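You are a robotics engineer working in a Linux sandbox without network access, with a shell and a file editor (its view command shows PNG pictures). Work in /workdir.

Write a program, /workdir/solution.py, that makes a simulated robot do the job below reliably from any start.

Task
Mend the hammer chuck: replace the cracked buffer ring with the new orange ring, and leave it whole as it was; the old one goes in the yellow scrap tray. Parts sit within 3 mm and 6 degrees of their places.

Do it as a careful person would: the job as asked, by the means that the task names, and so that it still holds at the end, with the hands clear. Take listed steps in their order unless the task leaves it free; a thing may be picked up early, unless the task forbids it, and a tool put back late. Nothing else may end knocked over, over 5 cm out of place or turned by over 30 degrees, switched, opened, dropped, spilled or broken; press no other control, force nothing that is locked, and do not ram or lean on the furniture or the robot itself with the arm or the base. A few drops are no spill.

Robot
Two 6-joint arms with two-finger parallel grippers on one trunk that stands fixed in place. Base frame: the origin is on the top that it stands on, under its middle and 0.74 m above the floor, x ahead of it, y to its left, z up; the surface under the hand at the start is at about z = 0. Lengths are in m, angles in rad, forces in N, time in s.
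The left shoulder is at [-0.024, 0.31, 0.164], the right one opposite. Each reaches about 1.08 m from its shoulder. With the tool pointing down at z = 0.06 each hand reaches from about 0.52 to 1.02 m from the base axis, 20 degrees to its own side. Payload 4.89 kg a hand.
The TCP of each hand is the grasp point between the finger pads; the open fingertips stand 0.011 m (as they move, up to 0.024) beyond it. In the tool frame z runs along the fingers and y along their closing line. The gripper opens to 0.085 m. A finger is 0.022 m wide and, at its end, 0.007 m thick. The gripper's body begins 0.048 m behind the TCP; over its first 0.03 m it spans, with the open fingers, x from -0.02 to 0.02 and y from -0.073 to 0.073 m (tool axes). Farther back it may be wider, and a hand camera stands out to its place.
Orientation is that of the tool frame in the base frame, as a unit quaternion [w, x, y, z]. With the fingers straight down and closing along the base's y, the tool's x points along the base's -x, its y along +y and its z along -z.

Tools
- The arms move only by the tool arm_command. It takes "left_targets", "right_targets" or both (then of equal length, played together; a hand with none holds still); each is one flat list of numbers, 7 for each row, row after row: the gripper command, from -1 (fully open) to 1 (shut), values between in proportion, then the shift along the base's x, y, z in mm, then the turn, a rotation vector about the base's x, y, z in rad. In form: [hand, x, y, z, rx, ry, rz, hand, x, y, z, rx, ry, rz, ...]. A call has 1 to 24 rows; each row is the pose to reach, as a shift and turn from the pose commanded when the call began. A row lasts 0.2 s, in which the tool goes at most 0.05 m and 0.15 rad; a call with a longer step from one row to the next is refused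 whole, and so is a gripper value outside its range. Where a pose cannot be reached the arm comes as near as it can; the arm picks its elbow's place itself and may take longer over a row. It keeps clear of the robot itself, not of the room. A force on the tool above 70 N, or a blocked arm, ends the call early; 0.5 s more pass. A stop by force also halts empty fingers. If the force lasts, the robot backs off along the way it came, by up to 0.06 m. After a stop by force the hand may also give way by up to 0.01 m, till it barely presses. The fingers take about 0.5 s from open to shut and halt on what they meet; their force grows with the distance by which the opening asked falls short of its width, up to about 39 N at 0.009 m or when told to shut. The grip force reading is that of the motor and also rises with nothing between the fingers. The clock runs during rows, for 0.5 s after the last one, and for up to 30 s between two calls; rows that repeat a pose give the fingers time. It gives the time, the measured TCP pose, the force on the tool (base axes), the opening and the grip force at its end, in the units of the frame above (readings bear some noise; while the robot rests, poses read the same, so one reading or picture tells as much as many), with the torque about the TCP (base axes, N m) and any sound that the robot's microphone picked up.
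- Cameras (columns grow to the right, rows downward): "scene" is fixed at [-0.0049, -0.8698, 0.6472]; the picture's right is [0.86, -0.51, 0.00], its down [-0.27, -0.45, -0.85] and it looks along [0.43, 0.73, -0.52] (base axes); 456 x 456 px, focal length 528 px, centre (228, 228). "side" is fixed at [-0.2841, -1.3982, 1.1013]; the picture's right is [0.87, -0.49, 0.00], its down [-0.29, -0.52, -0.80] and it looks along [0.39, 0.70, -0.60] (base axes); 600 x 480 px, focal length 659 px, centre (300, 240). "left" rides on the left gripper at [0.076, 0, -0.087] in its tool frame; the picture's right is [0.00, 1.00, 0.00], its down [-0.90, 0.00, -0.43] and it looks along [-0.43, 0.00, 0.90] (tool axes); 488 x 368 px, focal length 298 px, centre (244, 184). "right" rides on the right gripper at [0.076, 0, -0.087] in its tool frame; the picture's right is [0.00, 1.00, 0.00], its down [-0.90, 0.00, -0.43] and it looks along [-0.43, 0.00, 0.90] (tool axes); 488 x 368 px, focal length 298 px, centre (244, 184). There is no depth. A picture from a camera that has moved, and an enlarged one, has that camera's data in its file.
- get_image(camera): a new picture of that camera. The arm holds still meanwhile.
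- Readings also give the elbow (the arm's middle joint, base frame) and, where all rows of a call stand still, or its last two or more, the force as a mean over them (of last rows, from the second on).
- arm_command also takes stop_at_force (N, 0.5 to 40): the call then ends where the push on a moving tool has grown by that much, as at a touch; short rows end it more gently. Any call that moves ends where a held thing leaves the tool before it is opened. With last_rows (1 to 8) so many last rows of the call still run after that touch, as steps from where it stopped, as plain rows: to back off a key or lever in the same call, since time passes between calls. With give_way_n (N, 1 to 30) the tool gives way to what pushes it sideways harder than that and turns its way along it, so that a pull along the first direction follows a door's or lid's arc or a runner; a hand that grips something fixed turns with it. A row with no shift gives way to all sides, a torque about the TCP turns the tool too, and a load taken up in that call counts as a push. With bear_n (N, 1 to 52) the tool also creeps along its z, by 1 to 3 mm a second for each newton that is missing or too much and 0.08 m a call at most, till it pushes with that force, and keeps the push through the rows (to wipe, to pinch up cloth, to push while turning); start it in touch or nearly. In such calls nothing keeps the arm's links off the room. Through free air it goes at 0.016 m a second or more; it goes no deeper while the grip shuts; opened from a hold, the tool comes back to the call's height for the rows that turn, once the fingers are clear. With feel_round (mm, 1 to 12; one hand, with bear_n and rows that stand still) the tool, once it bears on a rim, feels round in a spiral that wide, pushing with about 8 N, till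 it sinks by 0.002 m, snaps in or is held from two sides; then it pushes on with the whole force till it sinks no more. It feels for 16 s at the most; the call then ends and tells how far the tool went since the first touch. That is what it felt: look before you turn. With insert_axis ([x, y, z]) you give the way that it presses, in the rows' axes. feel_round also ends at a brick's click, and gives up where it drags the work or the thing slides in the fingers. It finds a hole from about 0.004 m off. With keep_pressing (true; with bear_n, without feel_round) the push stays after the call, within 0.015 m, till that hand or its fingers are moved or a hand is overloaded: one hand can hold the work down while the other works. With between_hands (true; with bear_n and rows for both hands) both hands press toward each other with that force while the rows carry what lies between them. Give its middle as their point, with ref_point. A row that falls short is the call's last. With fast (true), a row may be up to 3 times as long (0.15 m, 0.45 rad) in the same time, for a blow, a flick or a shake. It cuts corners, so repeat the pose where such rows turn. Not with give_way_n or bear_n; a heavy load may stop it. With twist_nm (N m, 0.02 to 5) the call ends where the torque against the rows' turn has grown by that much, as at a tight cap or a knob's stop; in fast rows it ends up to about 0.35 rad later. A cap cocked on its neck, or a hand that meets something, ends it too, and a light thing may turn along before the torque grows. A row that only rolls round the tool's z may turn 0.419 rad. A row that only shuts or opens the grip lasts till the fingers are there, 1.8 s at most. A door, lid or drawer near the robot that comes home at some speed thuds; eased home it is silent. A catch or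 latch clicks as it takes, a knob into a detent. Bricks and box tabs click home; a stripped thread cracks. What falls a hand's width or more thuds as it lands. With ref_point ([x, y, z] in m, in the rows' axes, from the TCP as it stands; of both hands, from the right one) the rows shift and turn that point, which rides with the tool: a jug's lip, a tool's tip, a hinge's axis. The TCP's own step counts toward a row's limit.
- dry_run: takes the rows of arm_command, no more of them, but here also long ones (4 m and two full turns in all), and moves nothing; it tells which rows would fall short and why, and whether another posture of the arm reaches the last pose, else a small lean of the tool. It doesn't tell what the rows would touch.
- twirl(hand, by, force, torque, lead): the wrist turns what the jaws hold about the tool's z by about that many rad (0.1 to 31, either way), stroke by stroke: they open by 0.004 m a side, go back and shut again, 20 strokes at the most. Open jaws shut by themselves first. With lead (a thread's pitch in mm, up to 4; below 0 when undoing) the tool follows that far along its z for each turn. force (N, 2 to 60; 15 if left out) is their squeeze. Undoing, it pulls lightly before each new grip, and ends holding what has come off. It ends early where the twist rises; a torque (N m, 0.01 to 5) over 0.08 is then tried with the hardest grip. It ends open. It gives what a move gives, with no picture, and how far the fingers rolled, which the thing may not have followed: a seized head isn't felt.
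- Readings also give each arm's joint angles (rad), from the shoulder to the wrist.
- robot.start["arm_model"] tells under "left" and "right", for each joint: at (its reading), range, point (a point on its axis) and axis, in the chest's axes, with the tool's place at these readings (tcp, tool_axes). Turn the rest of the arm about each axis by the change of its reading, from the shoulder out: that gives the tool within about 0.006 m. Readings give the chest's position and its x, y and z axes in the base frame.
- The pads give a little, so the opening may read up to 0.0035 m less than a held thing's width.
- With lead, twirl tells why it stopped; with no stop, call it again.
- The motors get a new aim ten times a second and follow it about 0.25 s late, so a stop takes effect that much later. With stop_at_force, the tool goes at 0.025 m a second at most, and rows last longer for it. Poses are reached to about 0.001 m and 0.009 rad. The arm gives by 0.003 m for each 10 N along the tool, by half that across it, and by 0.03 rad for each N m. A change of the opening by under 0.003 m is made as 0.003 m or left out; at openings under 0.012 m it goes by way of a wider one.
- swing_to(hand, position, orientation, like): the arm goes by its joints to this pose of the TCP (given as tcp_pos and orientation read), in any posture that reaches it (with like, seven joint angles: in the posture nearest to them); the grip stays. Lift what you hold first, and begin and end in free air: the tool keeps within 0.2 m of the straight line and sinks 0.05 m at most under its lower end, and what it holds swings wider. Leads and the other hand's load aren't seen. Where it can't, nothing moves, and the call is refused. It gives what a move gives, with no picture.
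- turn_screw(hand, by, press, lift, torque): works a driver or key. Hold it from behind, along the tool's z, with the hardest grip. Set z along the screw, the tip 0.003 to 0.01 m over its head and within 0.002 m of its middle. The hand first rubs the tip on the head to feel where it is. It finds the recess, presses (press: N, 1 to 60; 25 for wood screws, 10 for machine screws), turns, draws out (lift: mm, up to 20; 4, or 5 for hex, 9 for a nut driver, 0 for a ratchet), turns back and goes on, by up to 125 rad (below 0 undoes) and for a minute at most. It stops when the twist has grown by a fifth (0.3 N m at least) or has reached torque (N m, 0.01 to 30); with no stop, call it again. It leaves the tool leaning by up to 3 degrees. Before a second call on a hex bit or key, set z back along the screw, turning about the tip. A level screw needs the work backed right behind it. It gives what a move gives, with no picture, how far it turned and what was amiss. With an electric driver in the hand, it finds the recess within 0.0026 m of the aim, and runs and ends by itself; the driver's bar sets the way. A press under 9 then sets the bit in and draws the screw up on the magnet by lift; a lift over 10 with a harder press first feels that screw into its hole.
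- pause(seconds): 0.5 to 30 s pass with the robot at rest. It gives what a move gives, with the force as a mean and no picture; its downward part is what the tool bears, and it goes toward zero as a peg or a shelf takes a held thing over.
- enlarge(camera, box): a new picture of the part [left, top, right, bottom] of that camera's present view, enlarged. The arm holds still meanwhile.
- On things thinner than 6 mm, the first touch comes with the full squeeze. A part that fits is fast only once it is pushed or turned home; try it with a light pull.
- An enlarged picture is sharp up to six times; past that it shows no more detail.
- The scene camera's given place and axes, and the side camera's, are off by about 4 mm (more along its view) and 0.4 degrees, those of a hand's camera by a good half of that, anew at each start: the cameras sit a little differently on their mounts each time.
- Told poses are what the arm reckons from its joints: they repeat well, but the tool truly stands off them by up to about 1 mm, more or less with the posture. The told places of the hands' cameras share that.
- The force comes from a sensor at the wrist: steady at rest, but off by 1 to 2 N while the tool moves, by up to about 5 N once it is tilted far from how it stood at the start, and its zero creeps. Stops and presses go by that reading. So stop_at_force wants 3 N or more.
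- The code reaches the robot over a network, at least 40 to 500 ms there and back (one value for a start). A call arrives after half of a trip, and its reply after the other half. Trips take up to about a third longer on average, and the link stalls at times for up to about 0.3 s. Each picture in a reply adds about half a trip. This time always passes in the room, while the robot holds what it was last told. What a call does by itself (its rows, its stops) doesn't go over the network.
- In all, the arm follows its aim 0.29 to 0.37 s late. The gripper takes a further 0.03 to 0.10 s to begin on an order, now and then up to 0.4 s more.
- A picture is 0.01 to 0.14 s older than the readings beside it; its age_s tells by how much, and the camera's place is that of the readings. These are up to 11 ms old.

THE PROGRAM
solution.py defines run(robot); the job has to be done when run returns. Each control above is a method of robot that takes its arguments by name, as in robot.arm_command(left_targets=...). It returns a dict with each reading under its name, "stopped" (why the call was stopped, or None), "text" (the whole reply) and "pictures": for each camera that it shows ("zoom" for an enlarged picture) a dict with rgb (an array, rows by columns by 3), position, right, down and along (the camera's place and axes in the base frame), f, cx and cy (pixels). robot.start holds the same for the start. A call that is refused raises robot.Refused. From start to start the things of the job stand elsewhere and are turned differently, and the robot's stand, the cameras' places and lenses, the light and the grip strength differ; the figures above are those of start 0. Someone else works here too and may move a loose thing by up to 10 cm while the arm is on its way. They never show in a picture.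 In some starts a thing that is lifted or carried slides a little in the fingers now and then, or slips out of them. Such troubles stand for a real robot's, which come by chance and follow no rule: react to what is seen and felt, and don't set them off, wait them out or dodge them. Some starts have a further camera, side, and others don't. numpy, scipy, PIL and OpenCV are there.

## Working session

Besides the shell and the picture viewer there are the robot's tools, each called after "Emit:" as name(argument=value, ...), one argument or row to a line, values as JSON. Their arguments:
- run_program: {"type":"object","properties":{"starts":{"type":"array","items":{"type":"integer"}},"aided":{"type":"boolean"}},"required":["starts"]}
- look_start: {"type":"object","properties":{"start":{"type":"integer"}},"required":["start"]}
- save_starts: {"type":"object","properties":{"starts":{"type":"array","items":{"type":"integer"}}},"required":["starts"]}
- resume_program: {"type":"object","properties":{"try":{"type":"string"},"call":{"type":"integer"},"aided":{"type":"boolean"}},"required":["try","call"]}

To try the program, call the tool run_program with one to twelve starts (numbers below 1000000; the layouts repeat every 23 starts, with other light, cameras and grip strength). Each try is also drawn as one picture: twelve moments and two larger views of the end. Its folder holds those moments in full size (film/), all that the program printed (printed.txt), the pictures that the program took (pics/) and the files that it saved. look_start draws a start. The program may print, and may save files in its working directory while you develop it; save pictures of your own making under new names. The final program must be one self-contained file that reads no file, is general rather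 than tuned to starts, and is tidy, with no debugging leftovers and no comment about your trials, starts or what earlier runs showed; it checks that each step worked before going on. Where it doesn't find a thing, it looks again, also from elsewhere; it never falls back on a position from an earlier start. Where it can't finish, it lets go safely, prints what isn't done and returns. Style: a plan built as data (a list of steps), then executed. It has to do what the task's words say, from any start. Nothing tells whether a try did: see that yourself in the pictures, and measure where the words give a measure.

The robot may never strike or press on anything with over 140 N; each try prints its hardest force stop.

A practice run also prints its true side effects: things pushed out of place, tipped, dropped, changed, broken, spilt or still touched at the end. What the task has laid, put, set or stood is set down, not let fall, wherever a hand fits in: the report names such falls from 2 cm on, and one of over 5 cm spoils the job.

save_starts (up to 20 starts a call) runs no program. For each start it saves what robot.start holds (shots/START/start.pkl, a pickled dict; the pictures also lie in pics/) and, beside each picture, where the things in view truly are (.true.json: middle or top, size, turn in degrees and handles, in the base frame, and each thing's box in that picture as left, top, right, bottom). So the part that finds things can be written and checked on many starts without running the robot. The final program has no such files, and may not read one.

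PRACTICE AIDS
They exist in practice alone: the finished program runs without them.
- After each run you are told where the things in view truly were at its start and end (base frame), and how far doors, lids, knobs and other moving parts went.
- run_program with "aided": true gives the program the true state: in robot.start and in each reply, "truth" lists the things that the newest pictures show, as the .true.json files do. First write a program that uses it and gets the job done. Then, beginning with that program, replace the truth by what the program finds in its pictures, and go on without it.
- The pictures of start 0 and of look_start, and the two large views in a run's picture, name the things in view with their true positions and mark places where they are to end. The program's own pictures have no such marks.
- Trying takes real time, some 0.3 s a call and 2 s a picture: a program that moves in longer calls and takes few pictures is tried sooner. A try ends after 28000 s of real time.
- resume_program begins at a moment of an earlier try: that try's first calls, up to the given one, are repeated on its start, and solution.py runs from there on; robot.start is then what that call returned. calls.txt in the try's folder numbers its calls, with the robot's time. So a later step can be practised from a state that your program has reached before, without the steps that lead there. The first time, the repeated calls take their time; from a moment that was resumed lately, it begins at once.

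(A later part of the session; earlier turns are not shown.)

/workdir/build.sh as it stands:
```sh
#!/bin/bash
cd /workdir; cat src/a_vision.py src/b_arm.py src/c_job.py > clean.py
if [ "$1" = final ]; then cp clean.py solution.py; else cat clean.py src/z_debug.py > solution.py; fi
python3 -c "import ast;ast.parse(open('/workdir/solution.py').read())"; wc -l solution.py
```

Emit:
run_program(
  starts=[113,116,117,119,95,98,29,99],
  aided=true,
)

```text
start 113: the program ran to its end; ended at 283 s after 157 calls; force stops 0; side effects: none; picture: runs/082_start113/film.png
truly, at the start (base frame, m): hammer nose barrel middle [0.334, -0.184, 0.064], turned -137.0 degrees; orange ring middle [0.258, -0.422, 0.007], turned -131.0 degrees; grey grip sleeve middle [0.334, -0.184, 0.083], turned -137.0 degrees; black dust cap middle [0.334, -0.184, 0.12], turned -137.0 degrees; scrap tray top [0.375, -0.337, 0.004], turned 12.0 degrees; tall black ring gear middle [0.326, -0.6, 0.01], turned -90.0 degrees; short bronze ring gear middle [0.416, -0.6, 0.007], turned -90.0 degrees; yellow scrap tray middle [0.375, -0.337, 0.015], turned 12.0 degrees; gearbox end cover middle [0.503, -0.6, 0.008], turned -90.0 degrees; upper drill shell middle [0.392, 0.118, 0.012], turned -90.0 degrees; hammer chuck leaflet middle [0.578, -0.189, 0.133], turned -92.0 degrees; gearbox housing middle [0.336, -0.72, 0.038], turned -90.0 degrees; large ball bearing middle [0.426, -0.73, 0.005], turned -90.0 degrees; drill battery middle [0.259, 0.165, 0.024], turned -90.0 degrees; grey terminal block middle [0.491, 0.215, 0.015], turned -90.0 degrees
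truly, at the end (base frame, m): hammer nose barrel middle [0.334, -0.184, 0.064], turned -137.0 degrees; orange ring middle [0.258, -0.422, 0.007], turned -131.0 degrees; bronze stop ring middle [0.409, -0.079, 0.005], turned -122.0 degrees; grey grip sleeve middle [0.214, -0.244, 0.025], turned -137.0 degrees; black dust cap middle [0.239, -0.1, 0.012], turned -137.0 degrees; cracked buffer ring middle [0.376, -0.337, 0.011], turned -125.0 degrees; scrap tray top [0.375, -0.337, 0.004], turned 12.0 degrees; yellow scrap tray middle [0.375, -0.337, 0.015], turned 12.0 degrees; hammer chuck leaflet middle [0.578, -0.189, 0.133], turned -92.0 degrees; tall black ring gear middle [0.326, -0.6, 0.01], turned -90.0 degrees; short bronze ring gear middle [0.416, -0.6, 0.007], turned -90.0 degrees; gearbox end cover middle [0.503, -0.6, 0.008], turned -90.0 degrees
The chuck is mended and the cracked ring lies in the scrap tray.
calls 157 clock 282.4 cpu 19

start 116: the program ran to its end; ended at 228 s after 143 calls; force stops 0; side effects: none; picture: runs/082_start116/film.png
truly, at the start (base frame, m): hammer nose barrel middle [0.205, -0.333, 0.064], turned -35.0 degrees; orange ring middle [0.399, -0.225, 0.007], turned 86.0 degrees; grey grip sleeve middle [0.205, -0.333, 0.083], turned -35.0 degrees; black dust cap middle [0.205, -0.333, 0.12], turned -35.0 degrees; scrap tray top [0.471, -0.37, 0.004], turned -90.0 degrees; hammer chuck leaflet middle [0.629, -0.239, 0.133], turned -90.0 degrees; tall black ring gear middle [0.326, -0.6, 0.01], turned -90.0 degrees; gearbox housing middle [0.336, -0.72, 0.038], turned -90.0 degrees; upper drill shell middle [0.392, 0.118, 0.012], turned -90.0 degrees; short bronze ring gear middle [0.416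, -0.6, 0.007], turned -90.0 degrees; grey terminal block middle [0.491, 0.215, 0.015], turned -90.0 degrees; large ball bearing middle [0.426, -0.73, 0.005], turned -90.0 degrees; green control board middle [0.491, 0.275, 0.016], turned -90.0 degrees; cordless drill leaflet middle [0.637, 0.345, 0.133], turned -90.0 degrees
truly, at the end (base frame, m): hammer nose barrel middle [0.205, -0.333, 0.064], turned -35.0 degrees; orange ring middle [0.399, -0.225, 0.007], turned 86.0 degrees; bronze stop ring middle [0.276, -0.225, 0.005], turned -36.0 degrees; grey grip sleeve middle [0.125, -0.226, 0.025], turned -80.0 degrees; black dust cap middle [0.321, -0.385, 0.012], turned -35.0 degrees; cracked buffer ring middle [0.472, -0.369, 0.011], turned -8.0 degrees; scrap tray top [0.471, -0.37, 0.004], turned -90.0 degrees; hammer chuck leaflet middle [0.629, -0.239, 0.133], turned -90.0 degrees; yellow scrap tray middle [0.471, -0.37, 0.015], turned -90.0 degrees; tall black ring gear middle [0.326, -0.6, 0.01], turned -90.0 degrees; gearbox housing middle [0.336, -0.72, 0.038], turned -90.0 degrees; short bronze ring gear middle [0.416, -0.6, 0.007], turned -90.0 degrees; large ball bearing middle [0.426, -0.73, 0.005], turned -90.0 degrees
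The chuck is mended and the cracked ring lies in the scrap tray.
calls 143 clock 228.0 cpu 16

start 117: the program ran to its end; ended at 229 s after 153 calls; force stops 0; side effects: none; picture: runs/082_start117/film.png
truly, at the start (base frame, m): hammer nose barrel middle [0.417, -0.155, 0.064], turned -93.0 degrees; orange ring middle [0.347, -0.302, 0.007], turned 60.0 degrees; grey grip sleeve middle [0.417, -0.155, 0.083], turned -93.0 degrees; black dust cap middle [0.417, -0.155, 0.12], turned -93.0 degrees; scrap tray top [0.471, -0.37, 0.004], turned -90.0 degrees; yellow scrap tray middle [0.471, -0.37, 0.015], turned -90.0 degrees; short bronze ring gear middle [0.416, -0.6, 0.007], turned -90.0 degrees; tall black ring gear middle [0.326, -0.6, 0.01], turned -90.0 degrees; gearbox end cover middle [0.503, -0.6, 0.008], turned -90.0 degrees; gearbox housing middle [0.336, -0.72, 0.038], turned -90.0 degrees; large ball bearing middle [0.426, -0.73, 0.005], turned -90.0 degrees; upper drill shell middle [0.392, 0.118, 0.012], turned -90.0 degrees; hammer chuck leaflet middle [0.638, -0.232, 0.133], turned -91.0 degrees; drill battery middle [0.259, 0.165, 0.024], turned -90.0 degrees
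truly, at the end (base frame, m): hammer nose barrel middle [0.417, -0.155, 0.064], turned -93.0 degrees; orange ring middle [0.347, -0.302, 0.007], turned 60.0 degrees; bronze stop ring middle [0.35, -0.04, 0.005], turned -153.0 degrees; grey grip sleeve middle [0.285, -0.13, 0.025], turned -108.0 degrees; black dust cap middle [0.44, -0.029, 0.012], turned -93.0 degrees; cracked buffer ring middle [0.47, -0.37, 0.011], turned -170.0 degrees; scrap tray top [0.472, -0.37, 0.004], turned -90.0 degrees; yellow scrap tray middle [0.472, -0.37, 0.015], turned -90.0 degrees; hammer chuck leaflet middle [0.638, -0.232, 0.133], turned -91.0 degrees; green control board middle [0.491, 0.275, 0.016], turned -90.0 degrees; grey terminal block middle [0.491, 0.215, 0.015], turned -90.0 degrees; lower drill shell middle [0.337, 0.316, 0.018], turned -90.0 degrees; cordless drill leaflet middle [0.637, 0.345, 0.133], turned -90.0 degrees; blue capacitor middle [0.491, 0.33, 0.015], turned -90.0 degrees; upper drill shell middle [0.392, 0.118, 0.012], turned -90.0 degrees; drill battery middle [0.259, 0.165, 0.024], turned -90.0 degrees
The chuck is mended and the cracked ring lies in the scrap tray.
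calls 153 clock 229.4 cpu 19

start 119: the program ran to its end; ended at 224 s after 155 calls; force stops 0; side effects: none; picture: runs/082_start119/film.png
truly, at the start (base frame, m): hammer nose barrel middle [0.291, -0.41, 0.064], turned -87.0 degrees; orange ring middle [0.293, -0.28, 0.007], turned -45.0 degrees; grey grip sleeve middle [0.291, -0.41, 0.083], turned -87.0 degrees; black dust cap middle [0.291, -0.41, 0.12], turned -87.0 degrees; scrap tray top [0.421, -0.47, 0.004], turned -90.0 degrees; tall black ring gear middle [0.276, -0.7, 0.01], turned -90.0 degrees; gearbox housing middle [0.286, -0.82, 0.038], turned -90.0 degrees; short bronze ring gear middle [0.366, -0.7, 0.007], turned -90.0 degrees; large ball bearing middle [0.376, -0.83, 0.005], turned -90.0 degrees; upper drill shell middle [0.342, 0.018, 0.012], turned -90.0 degrees; grey terminal block middle [0.441, 0.115, 0.015], turned -90.0 degrees; gearbox end cover middle [0.453, -0.7, 0.008], turned -90.0 degrees; cordless drill leaflet middle [0.587, 0.245, 0.133], turned -90.0 degrees; green control board middle [0.441, 0.175, 0.016], turned -90.0 degrees
truly, at the end (base frame, m): hammer nose barrel middle [0.292, -0.41, 0.064], turned -87.0 degrees; orange ring middle [0.293, -0.28, 0.007], turned -45.0 degrees; bronze stop ring middle [0.209, -0.226, 0.005], turned -86.0 degrees; grey grip sleeve middle [0.39, -0.312, 0.025], turned -87.0 degrees; black dust cap middle [0.198, -0.32, 0.012], turned -177.0 degrees; cracked buffer ring middle [0.419, -0.465, 0.011], turned 125.0 degrees; scrap tray top [0.421, -0.466, 0.004], turned -90.0 degrees; hammer chuck leaflet middle [0.586, -0.348, 0.133], turned -88.0 degrees; tall black ring gear middle [0.276,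 -0.7, 0.01], turned -90.0 degrees; gearbox housing middle [0.286, -0.82, 0.038], turned -90.0 degrees; yellow scrap tray middle [0.421, -0.466, 0.015], turned -90.0 degrees; short bronze ring gear middle [0.366, -0.7, 0.007], turned -90.0 degrees; large ball bearing middle [0.376, -0.83, 0.005], turned -90.0 degrees; gearbox end cover middle [0.453, -0.7, 0.008], turned -90.0 degrees
dust cap: neither hand can get to it
The chuck is mended and the cracked ring lies in the scrap tray.
calls 155 clock 224.0 cpu 19

start 95: the program ran to its end; ended at 243 s after 154 calls; force stops 0; side effects: none; picture: runs/082_start95/film.png
truly, at the start (base frame, m): hammer nose barrel middle [0.381, -0.355, 0.064], turned -127.0 degrees; orange ring middle [0.36, -0.529, 0.007], turned -161.0 degrees; grey grip sleeve middle [0.381, -0.355, 0.083], turned -127.0 degrees; black dust cap middle [0.381, -0.355, 0.12], turned -127.0 degrees; scrap tray top [0.169, -0.598, 0.004], turned -174.0 degrees; upper drill shell middle [0.392, -0.082, 0.012], turned -90.0 degrees; drill battery middle [0.259, -0.035, 0.024], turned -90.0 degrees; grey terminal block middle [0.491, 0.015, 0.015], turned -90.0 degrees; hammer chuck leaflet middle [0.628, -0.346, 0.133], turned -90.0 degrees; lower drill shell middle [0.337, 0.116, 0.018], turned -90.0 degrees; green control board middle [0.491, 0.075, 0.016], turned -90.0 degrees; yellow scrap tray middle [0.169, -0.598, 0.015], turned -174.0 degrees; blue capacitor middle [0.491, 0.13, 0.015], turned -90.0 degrees; short bronze ring gear middle [0.416, -0.8, 0.007], turned -90.0 degrees; tall black ring gear middle [0.326, -0.8, 0.01], turned -90.0 degrees; cordless drill leaflet middle [0.637, 0.145, 0.133], turned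 -90.0 degrees
truly, at the end (base frame, m): hammer nose barrel middle [0.38, -0.355, 0.064], turned -127.0 degrees; orange ring middle [0.36, -0.529, 0.007], turned -161.0 degrees; grey grip sleeve middle [0.45, -0.47, 0.025], turned -127.0 degrees; black dust cap middle [0.445, -0.245, 0.012], turned -127.0 degrees; cracked buffer ring middle [0.168, -0.6, 0.011], turned 58.0 degrees; scrap tray top [0.169, -0.598, 0.004], turned -174.0 degrees; yellow scrap tray middle [0.169, -0.598, 0.015], turned -174.0 degrees; drill motor middle [0.494, 0.21, 0.018], turned -90.0 degrees; cordless drill leaflet middle [0.637, 0.145, 0.133], turned -90.0 degrees; blue capacitor middle [0.491, 0.13, 0.015], turned -90.0 degrees; lower drill shell middle [0.337, 0.116, 0.018], turned -90.0 degrees; green control board middle [0.491, 0.075, 0.016], turned -90.0 degrees; trigger switch middle [0.251, 0.338, 0.016], turned -90.0 degrees; tall black ring gear middle [0.326, -0.8, 0.01], turned -90.0 degrees; grey terminal block middle [0.491, 0.015, 0.015], turned -90.0 degrees; short bronze ring gear middle [0.416, -0.8, 0.007], turned -90.0 degrees
The chuck is mended and the cracked ring lies in the scrap tray.
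calls 154 clock 243.1 cpu 18

start 98: the program ran to its end; ended at 250 s after 158 calls; force stops 0; side effects: none; picture: runs/082_start98/film.png
truly, at the start (base frame, m): hammer nose barrel middle [0.401, -0.134, 0.064], turned -124.0 degrees; orange ring middle [0.191, -0.266, 0.007], turned 131.0 degrees; grey grip sleeve middle [0.401, -0.134, 0.083], turned -124.0 degrees; black dust cap middle [0.401, -0.134, 0.12], turned -124.0 degrees; scrap tray top [0.405, -0.319, 0.004], turned -132.0 degrees; upper drill shell middle [0.392, 0.118, 0.012], turned -90.0 degrees; hammer chuck leaflet middle [0.612, -0.22, 0.133], turned -87.0 degrees; short bronze ring gear middle [0.416, -0.6, 0.007], turned -90.0 degrees; yellow scrap tray middle [0.405, -0.319, 0.015], turned -132.0 degrees; grey terminal block middle [0.491, 0.215, 0.015], turned -90.0 degrees; tall black ring gear middle [0.326, -0.6, 0.01], turned -90.0 degrees; gearbox end cover middle [0.503, -0.6, 0.008], turned -90.0 degrees; green control board middle [0.491, 0.275, 0.016], turned -90.0 degrees; cordless drill leaflet middle [0.637, 0.345, 0.133], turned -90.0 degrees; gearbox housing middle [0.336, -0.72, 0.038], turned -90.0 degrees; large ball bearing middle [0.426, -0.73, 0.005], turned -90.0 degrees
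truly, at the end (base frame, m): hammer nose barrel middle [0.401, -0.134, 0.064], turned -124.0 degrees; orange ring middle [0.191, -0.266, 0.007], turned 131.0 degrees; grey grip sleeve middle [0.284, -0.2, 0.025], turned -123.0 degrees; black dust cap middle [0.309, -0.046, 0.012], turned -124.0 degrees; cracked buffer ring middle [0.405, -0.316, 0.011], turned 134.0 degrees; scrap tray top [0.405, -0.319, 0.004], turned -132.0 degrees; yellow scrap tray middle [0.405, -0.319, 0.015], turned -132.0 degrees; hammer chuck leaflet middle [0.612, -0.22, 0.133], turned -87.0 degrees; short bronze ring gear middle [0.416, -0.6, 0.007], turned -90.0 degrees; tall black ring gear middle [0.326, -0.6, 0.01], turned -90.0 degrees
The chuck is mended and the cracked ring lies in the scrap tray.
calls 158 clock 250.0 cpu 20

start 29: the program ran to its end; ended at 339 s after 202 calls; force stops 0; side effects: none; picture: runs/082_start29/film.png
truly, at the start (base frame, m): hammer nose barrel middle [0.401, -0.134, 0.064], turned -124.0 degrees; orange ring middle [0.191, -0.266, 0.007], turned 131.0 degrees; grey grip sleeve middle [0.401, -0.134, 0.083], turned -124.0 degrees; black dust cap middle [0.401, -0.134, 0.12], turned -124.0 degrees; scrap tray top [0.405, -0.319, 0.004], turned -132.0 degrees; hammer chuck leaflet middle [0.612, -0.22, 0.133], turned -87.0 degrees; upper drill shell middle [0.392, 0.118, 0.012], turned -90.0 degrees; short bronze ring gear middle [0.416, -0.6, 0.007], turned -90.0 degrees; tall black ring gear middle [0.326, -0.6, 0.01], turned -90.0 degrees; gearbox end cover middle [0.503, -0.6, 0.008], turned -90.0 degrees; grey terminal block middle [0.491, 0.215, 0.015], turned -90.0 degrees; yellow scrap tray middle [0.405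, -0.319, 0.015], turned -132.0 degrees; gearbox housing middle [0.336, -0.72, 0.038], turned -90.0 degrees; large ball bearing middle [0.426, -0.73, 0.005], turned -90.0 degrees; green control board middle [0.491, 0.275, 0.016], turned -90.0 degrees; lower drill shell middle [0.337, 0.316, 0.018], turned -90.0 degrees
truly, at the end (base frame, m): hammer nose barrel middle [0.401, -0.134, 0.064], turned -124.0 degrees; orange ring middle [0.191, -0.266, 0.007], turned 131.0 degrees; grey grip sleeve middle [0.324, -0.025, 0.025], turned -124.0 degrees; black dust cap middle [0.299, -0.209, 0.012], turned -125.0 degrees; cracked buffer ring middle [0.404, -0.318, 0.011], turned -115.0 degrees; scrap tray top [0.407, -0.32, 0.004], turned -131.0 degrees; yellow scrap tray middle [0.407, -0.32, 0.015], turned -131.0 degrees; hammer chuck leaflet middle [0.612, -0.22, 0.133], turned -87.0 degrees; short bronze ring gear middle [0.416, -0.6, 0.007], turned -90.0 degrees; tall black ring gear middle [0.326, -0.6, 0.01], turned -90.0 degrees
cracked ring: it is not seen between the fingers
cracked ring: it is not seen between the fingers
The chuck is mended and the cracked ring lies in the scrap tray.
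calls 202 clock 338.8 cpu 28

start 99: the program ran to its end; ended at 225 s after 154 calls; force stops 0; side effects: none; picture: runs/082_start99/film.png
truly, at the start (base frame, m): hammer nose barrel middle [0.222, -0.178, 0.064], turned -95.0 degrees; orange ring middle [0.336, -0.209, 0.007], turned 109.0 degrees; grey grip sleeve middle [0.222, -0.178, 0.083], turned -95.0 degrees; black dust cap middle [0.222, -0.178, 0.12], turned -95.0 degrees; scrap tray top [0.277, -0.381, 0.004], turned 156.0 degrees; mixer gearbox leaflet middle [0.548, -0.845, 0.133], turned -90.0 degrees; hammer chuck leaflet middle [0.545, -0.22, 0.133], turned -91.0 degrees; gearbox end cover middle [0.403, -0.6, 0.008], turned -90.0 degrees; short bronze ring gear middle [0.316, -0.6, 0.007], turned -90.0 degrees; large ball bearing middle [0.326, -0.73, 0.005], turned -90.0 degrees; gearbox housing middle [0.236, -0.72, 0.038], turned -90.0 degrees; upper drill shell middle [0.292, 0.118, 0.012], turned -90.0 degrees
truly, at the end (base frame, m): hammer nose barrel middle [0.223, -0.178, 0.064], turned -96.0 degrees; orange ring middle [0.336, -0.209, 0.007], turned 109.0 degrees; bronze stop ring middle [0.285, -0.064, 0.005], turned -126.0 degrees; grey grip sleeve middle [0.184, -0.049, 0.025], turned -96.0 degrees; black dust cap middle [0.105, -0.225, 0.012], turned -111.0 degrees; cracked buffer ring middle [0.278, -0.381, 0.011], turned -43.0 degrees; scrap tray top [0.277, -0.381, 0.004], turned 156.0 degrees; yellow scrap tray middle [0.277, -0.381, 0.015], turned 156.0 degrees; hammer chuck leaflet middle [0.545, -0.22, 0.133], turned -91.0 degrees; tall black ring gear middle [0.226, -0.6, 0.01], turned -90.0 degrees; short bronze ring gear middle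 [0.316, -0.6, 0.007], turned -90.0 degrees; gearbox end cover middle [0.403, -0.6, 0.008], turned -90.0 degrees
The chuck is mended and the cracked ring lies in the scrap tray.
calls 154 clock 225.1 cpu 20
```

```bash
cd /workdir && for d in runs/082_*; do echo == $d; awk "/^bring \['stop ring'/{f=1} f" $d/log.txt | grep -E "^look_in_hand|^spot_on_spindle|^   #[0-9]+ t" | awk '/^look_in_hand/{n++} {print} n>=2 && !/TROUBLE/ && /^look_in/{exit}' | grep -E "look_in|w4[0-9]|w0|w2[0-9]|w3[0-9]|spot_on" | cut -c1-150 | tail -n $([ $d = runs/082_start29 ] && echo 40 || echo 5); done
```

```text
== runs/082_start113
look_in_hand [] cracked ring hold (0.2 -0.2 21.0) lean 3.0 w47.2 ERR(0.7 -0.4 0.5) tilt4 0.5s
   #134 t243 l (334.2 -184.4 163.1) F [0.4, -0.5, -1.2] w28.4 gf35.3   
   #135 t244 l (334.0 -184.0 190.0) F [0.6, 0.0, -0.9] w28.4 gf35.4   
   #136 t246 l (334.5 -185.0 189.7) F [0.4, 0.2, -0.9] w28.4 gf34.9   
look_in_hand [] cracked ring hold (-0.2 -0.3 23.9) lean 2.7 w28.4 ERR(0.2 -0.7 1.2) tilt3 0.5s
== runs/082_start116
   #122 t194 l (204.2 -332.4 163.0) F [0.2, 0.2, -0.8] w47.6 gf1.9 {'stop_at_force': 8}  
look_in_hand [] cracked ring hold (0.4 -0.9 22.3) lean -0.3 w47.6 ERR(1.3 -0.7 -0.7) tilt1 0.5s
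   #125 t197 l (204.1 -332.5 163.0) F [0.1, 0.0, -0.1] w29.9 gf23.2   
   #126 t199 l (204.0 -332.6 190.2) F [-0.4, 0.1, -0.1] w29.9 gf23.7   
look_in_hand [] cracked ring hold (1.2 -0.6 25.6) lean -0.6 w29.9 ERR(1.3 -0.2 -0.6) tilt1 0.5s
== runs/082_start117
look_in_hand [] cracked ring hold (-0.7 0.4 24.9) lean -7.5 w47.2 ERR(0.6 0.1 0.2) tilt7 0.5s
   #130 t195 r (416.5 -156.2 163.2) F [0.0, 0.7, -0.1] w28.4 gf34.7   
   #131 t196 r (416.5 -156.2 189.6) F [-0.3, 0.5, -0.3] w28.4 gf35.0   
   #132 t198 r (416.5 -156.2 190.6) F [-0.2, 0.4, -1.0] w28.4 gf34.8   
look_in_hand [] cracked ring hold (-0.8 0.3 28.8) lean -7.5 w28.4 ERR(-0.5 0.5 0.3) tilt7 0.5s
== runs/082_start119
   #129 t185 l (291.0 -410.4 163.2) F [-0.3, 0.3, -0.7] w47.6 gf1.2 {'stop_at_force': 8}  
look_in_hand [] cracked ring hold (1.2 2.0 20.7) lean -4.6 w47.6 ERR(1.3 1.2 -0.5) tilt4 0.5s
   #132 t188 l (291.0 -410.4 162.8) F [-0.4, 0.1, 0.1] w30.8 gf21.8   
   #133 t189 l (291.8 -409.9 190.8) F [-0.2, 0.1, -0.9] w30.8 gf22.0   
look_in_hand [] cracked ring hold (0.5 1.7 24.8) lean -4.7 w30.8 ERR(0.2 1.7 0.0) tilt4 0.5s
== runs/082_start29
spot_on_spindle ['cracked ring'] True (402.6 -134.8 69.0) az1.00 ERR(0.6 -0.8 0.0) tilt0 2 0.2s
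   #128 t223 l (401.9 -134.5 81.6) F [-2.5, 0.7, 0.4] w47.6 gf2.1   
   #129 t224 l (401.6 -133.9 81.4) F [2.2, -1.0, 0.3] w47.6 gf1.5   
   #130 t230 l (400.7 -133.4 163.1) F [0.3, -0.5, -0.3] w46.8 gf0.1 {'stop_at_force': 8}  
look_in_hand [] TROUBLE it is not seen between the fingers
   #134 t233 l (400.9 -133.6 190.2) F [0.5, 0.0, 0.1] w46.8 gf0.1   
   #135 t235 l (400.9 -133.4 190.1) F [0.4, -0.1, -0.2] w46.8 gf0.1   
look_in_hand [] TROUBLE it is not seen between the fingers
   #139 t238 l (400.9 -133.4 190.1) F [0.1, -0.1, -0.4] w0.0 gf16.9   
spot_on_spindle ['cracked ring'] True (402.6 -134.9 75.7) az1.00 ERR(1.6 -0.9 0.7) tilt5 1 0.2s
spot_on_spindle ['cracked ring'] True (402.5 -134.8 76.0) az1.00 ERR(1.5 -0.8 1.0) tilt5 1 0.2s
   #150 t256 l (402.1 -134.3 88.4) F [-0.4, 0.8, -0.5] w47.6 gf4.1   
   #151 t257 l (402.1 -134.3 88.4) F [-0.7, 0.4, -0.2] w47.6 gf4.6   
   #152 t262 l (401.8 -134.0 162.9) F [0.1, 0.3, -0.2] w46.1 gf1.3 {'stop_at_force': 8}  
look_in_hand [] cracked ring hold (0.5 -1.3 28.8) lean 0.4 w46.1 ERR(0.8 -1.2 -1.1) tilt1 0.5s
== runs/082_start95
   #131 t204 r (380.1 -354.5 163.0) F [0.1, 0.5, -0.5] w47.3 gf0.9 {'stop_at_force': 8}  
look_in_hand [] cracked ring hold (1.2 0.6 20.9) lean -2.2 w47.3 ERR(0.4 0.5 -1.1) tilt1 0.5s
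   #134 t207 r (380.1 -354.5 163.3) F [0.4, 0.3, -0.3] w28.8 gf28.9   
   #135 t208 r (379.9 -354.4 190.0) F [0.2, 0.0, -0.4] w28.8 gf28.9   
look_in_hand [] cracked ring hold (1.2 0.3 25.7) lean -2.8 w28.8 ERR(0.2 0.4 -1.3) tilt1 0.5s
== runs/082_start98
   #131 t210 l (401.0 -133.7 163.1) F [0.9, 0.4, -0.7] w47.5 gf1.7 {'stop_at_force': 8}  
look_in_hand [] cracked ring hold (-0.1 0.0 19.4) lean -0.2 w47.5 ERR(-0.4 0.2 -0.7) tilt0 0.5s
   #134 t213 l (401.1 -133.8 163.2) F [0.8, 0.3, -0.1] w31.4 gf19.8   
   #135 t214 l (401.1 -133.8 190.5) F [0.6, -0.2, 0.0] w31.4 gf20.2   
look_in_hand [] cracked ring hold (-0.1 -0.1 24.1) lean -0.5 w31.4 ERR(-0.4 -0.1 -0.4) tilt0 0.5s
== runs/082_start99
   #129 t191 l (222.9 -177.9 163.3) F [0.0, 0.0, -0.7] w47.3 gf0.3 {'stop_at_force': 8}  
look_in_hand [] cracked ring hold (0.1 -0.6 19.0) lean 1.9 w47.3 ERR(0.5 -0.5 -0.3) tilt2 0.5s
   #132 t193 l (222.9 -178.0 163.0) F [0.1, 0.1, -0.5] w30.7 gf21.0   
   #133 t195 l (222.9 -177.9 190.6) F [0.6, 0.1, -0.8] w30.7 gf21.1   
look_in_hand [] cracked ring hold (0.8 -0.5 20.7) lean 1.1 w30.7 ERR(0.1 -0.7 -0.9) tilt2 0.5s
```

```bash
cd /workdir && awk "/#152 t262/{f=1} f" runs/082_start29/log.txt | grep -E "^look_in_hand|^spot|^   #[0-9]+ t|^pick" | cut -c1-170 | head -30
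```

```text
   #152 t262 l (401.8 -134.0 162.9) F [0.1, 0.3, -0.2] w46.1 gf1.3 {'stop_at_force': 8}  
look_in_hand [] cracked ring hold (0.5 -1.3 28.8) lean 0.4 w46.1 ERR(0.8 -1.2 -1.1) tilt1 0.5s
   #155 t264 l (401.8 -134.0 162.9) F [0.2, -0.5, 0.0] w40.0 gf0.0  stopped in row 3 (left hand): the held thing left the tool; the commanded pose is now the  
   #156 t266 l (401.9 -134.4 190.0) F [-0.1, -0.3, -0.1] w40.0 gf0.1   
look_in_hand [] TROUBLE it is not seen between the fingers
pick ['cracked ring'] TROUBLE it is not seen between the fingers
look_in_hand [] TROUBLE it is not seen between the fingers
   #163 t274 l (401.9 -134.4 189.9) F [0.2, 0.0, -0.1] w0.0 gf16.0   
   #164 t276 l (401.9 -134.4 189.9) F [0.3, -0.2, 0.1] w59.6 gf0.0   
spot_on_spindle ['cracked ring'] True (403.9 -136.3 127.9) az0.96 ERR(0.9 -1.3 -0.1) tilt17 1 0.5s
   #167 t280 l (401.9 -134.4 189.8) F [0.3, -0.1, -0.1] w62.9 gf0.0   
   #169 t284 l (402.7 -135.5 190.0) F [0.1, 0.4, -0.1] w62.9 gf0.1   
spot_on_spindle ['cracked ring'] True (403.7 -135.8 129.0) az0.95 ERR(0.7 -0.8 1.0) tilt17 1 0.5s
   #172 t287 l (403.4 -134.8 191.1) F [-0.1, -0.1, -0.1] w62.9 gf0.1   
   #173 t292 l (402.3 -134.8 142.3) F [0.2, -0.6, 0.0] w62.9 gf0.0 {'stop_at_force': 7}  
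   #174 t293 l (402.4 -135.0 142.4) F [0.3, -1.2, 0.3] w48.0 gf3.4   
   #175 t296 l (402.8 -135.2 162.9) F [0.3, -0.2, -0.4] w46.3 gf0.2 {'stop_at_force': 8}  
look_in_hand [] cracked ring hold (1.0 0.2 22.1) lean -19.0 w46.3 ERR(-0.6 0.5 0.6) tilt19 0.5s
   #178 t299 l (402.9 -135.2 162.8) F [0.2, -0.3, -0.1] w32.1 gf19.1   
   #179 t301 l (402.5 -135.0 190.2) F [0.0, -0.1, -0.3] w31.6 gf18.6   
   #180 t302 l (403.4 -134.7 190.1) F [0.2, -0.6, -0.2] w31.6 gf18.8   
look_in_hand [] cracked ring hold (1.3 0.5 24.1) lean -19.4 w31.6 ERR(-0.4 0.3 0.4) tilt20 0.5s
pick ['cracked ring'] (None, 'left') 1.7s
   #184 t307 l (431.4 -341.4 189.9) F [0.3, 0.2, -0.4] w31.6 gf19.1   
spot ['tray'] True (406.2 -317.9 15.0) az1.00 ERR(1.2 1.1 0.0) tilt0 1 0.3s
   #188 t310 l (442.7 -351.1 190.3) F [0.0, -0.2, -0.3] w31.6 gf18.8   
spot ['tray'] True (406.0 -318.2 15.0) az1.00 ERR(1.0 0.8 -0.0) tilt0 1 0.4s
   #191 t313 l (405.1 -317.4 189.6) F [0.0, -0.5, 0.0] w31.6 gf18.3   
   #192 t319 l (404.9 -318.0 86.0) F [0.2, -0.4, 0.0] w31.6 gf18.6 {'stop_at_force': 8}  
   #193 t324 l (404.7 -317.9 28.3) F [-0.1, 0.1, 2.8] w32.1 gf18.7 {'stop_at_force': 4}  
```

```bash
cd /workdir && ./build.sh final && cp solution.py cand_v5.py && awk 'length>120' solution.py; grep -n "del PLAN\|_log\|_Spy" solution.py
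```

```text
1482 solution.py
```

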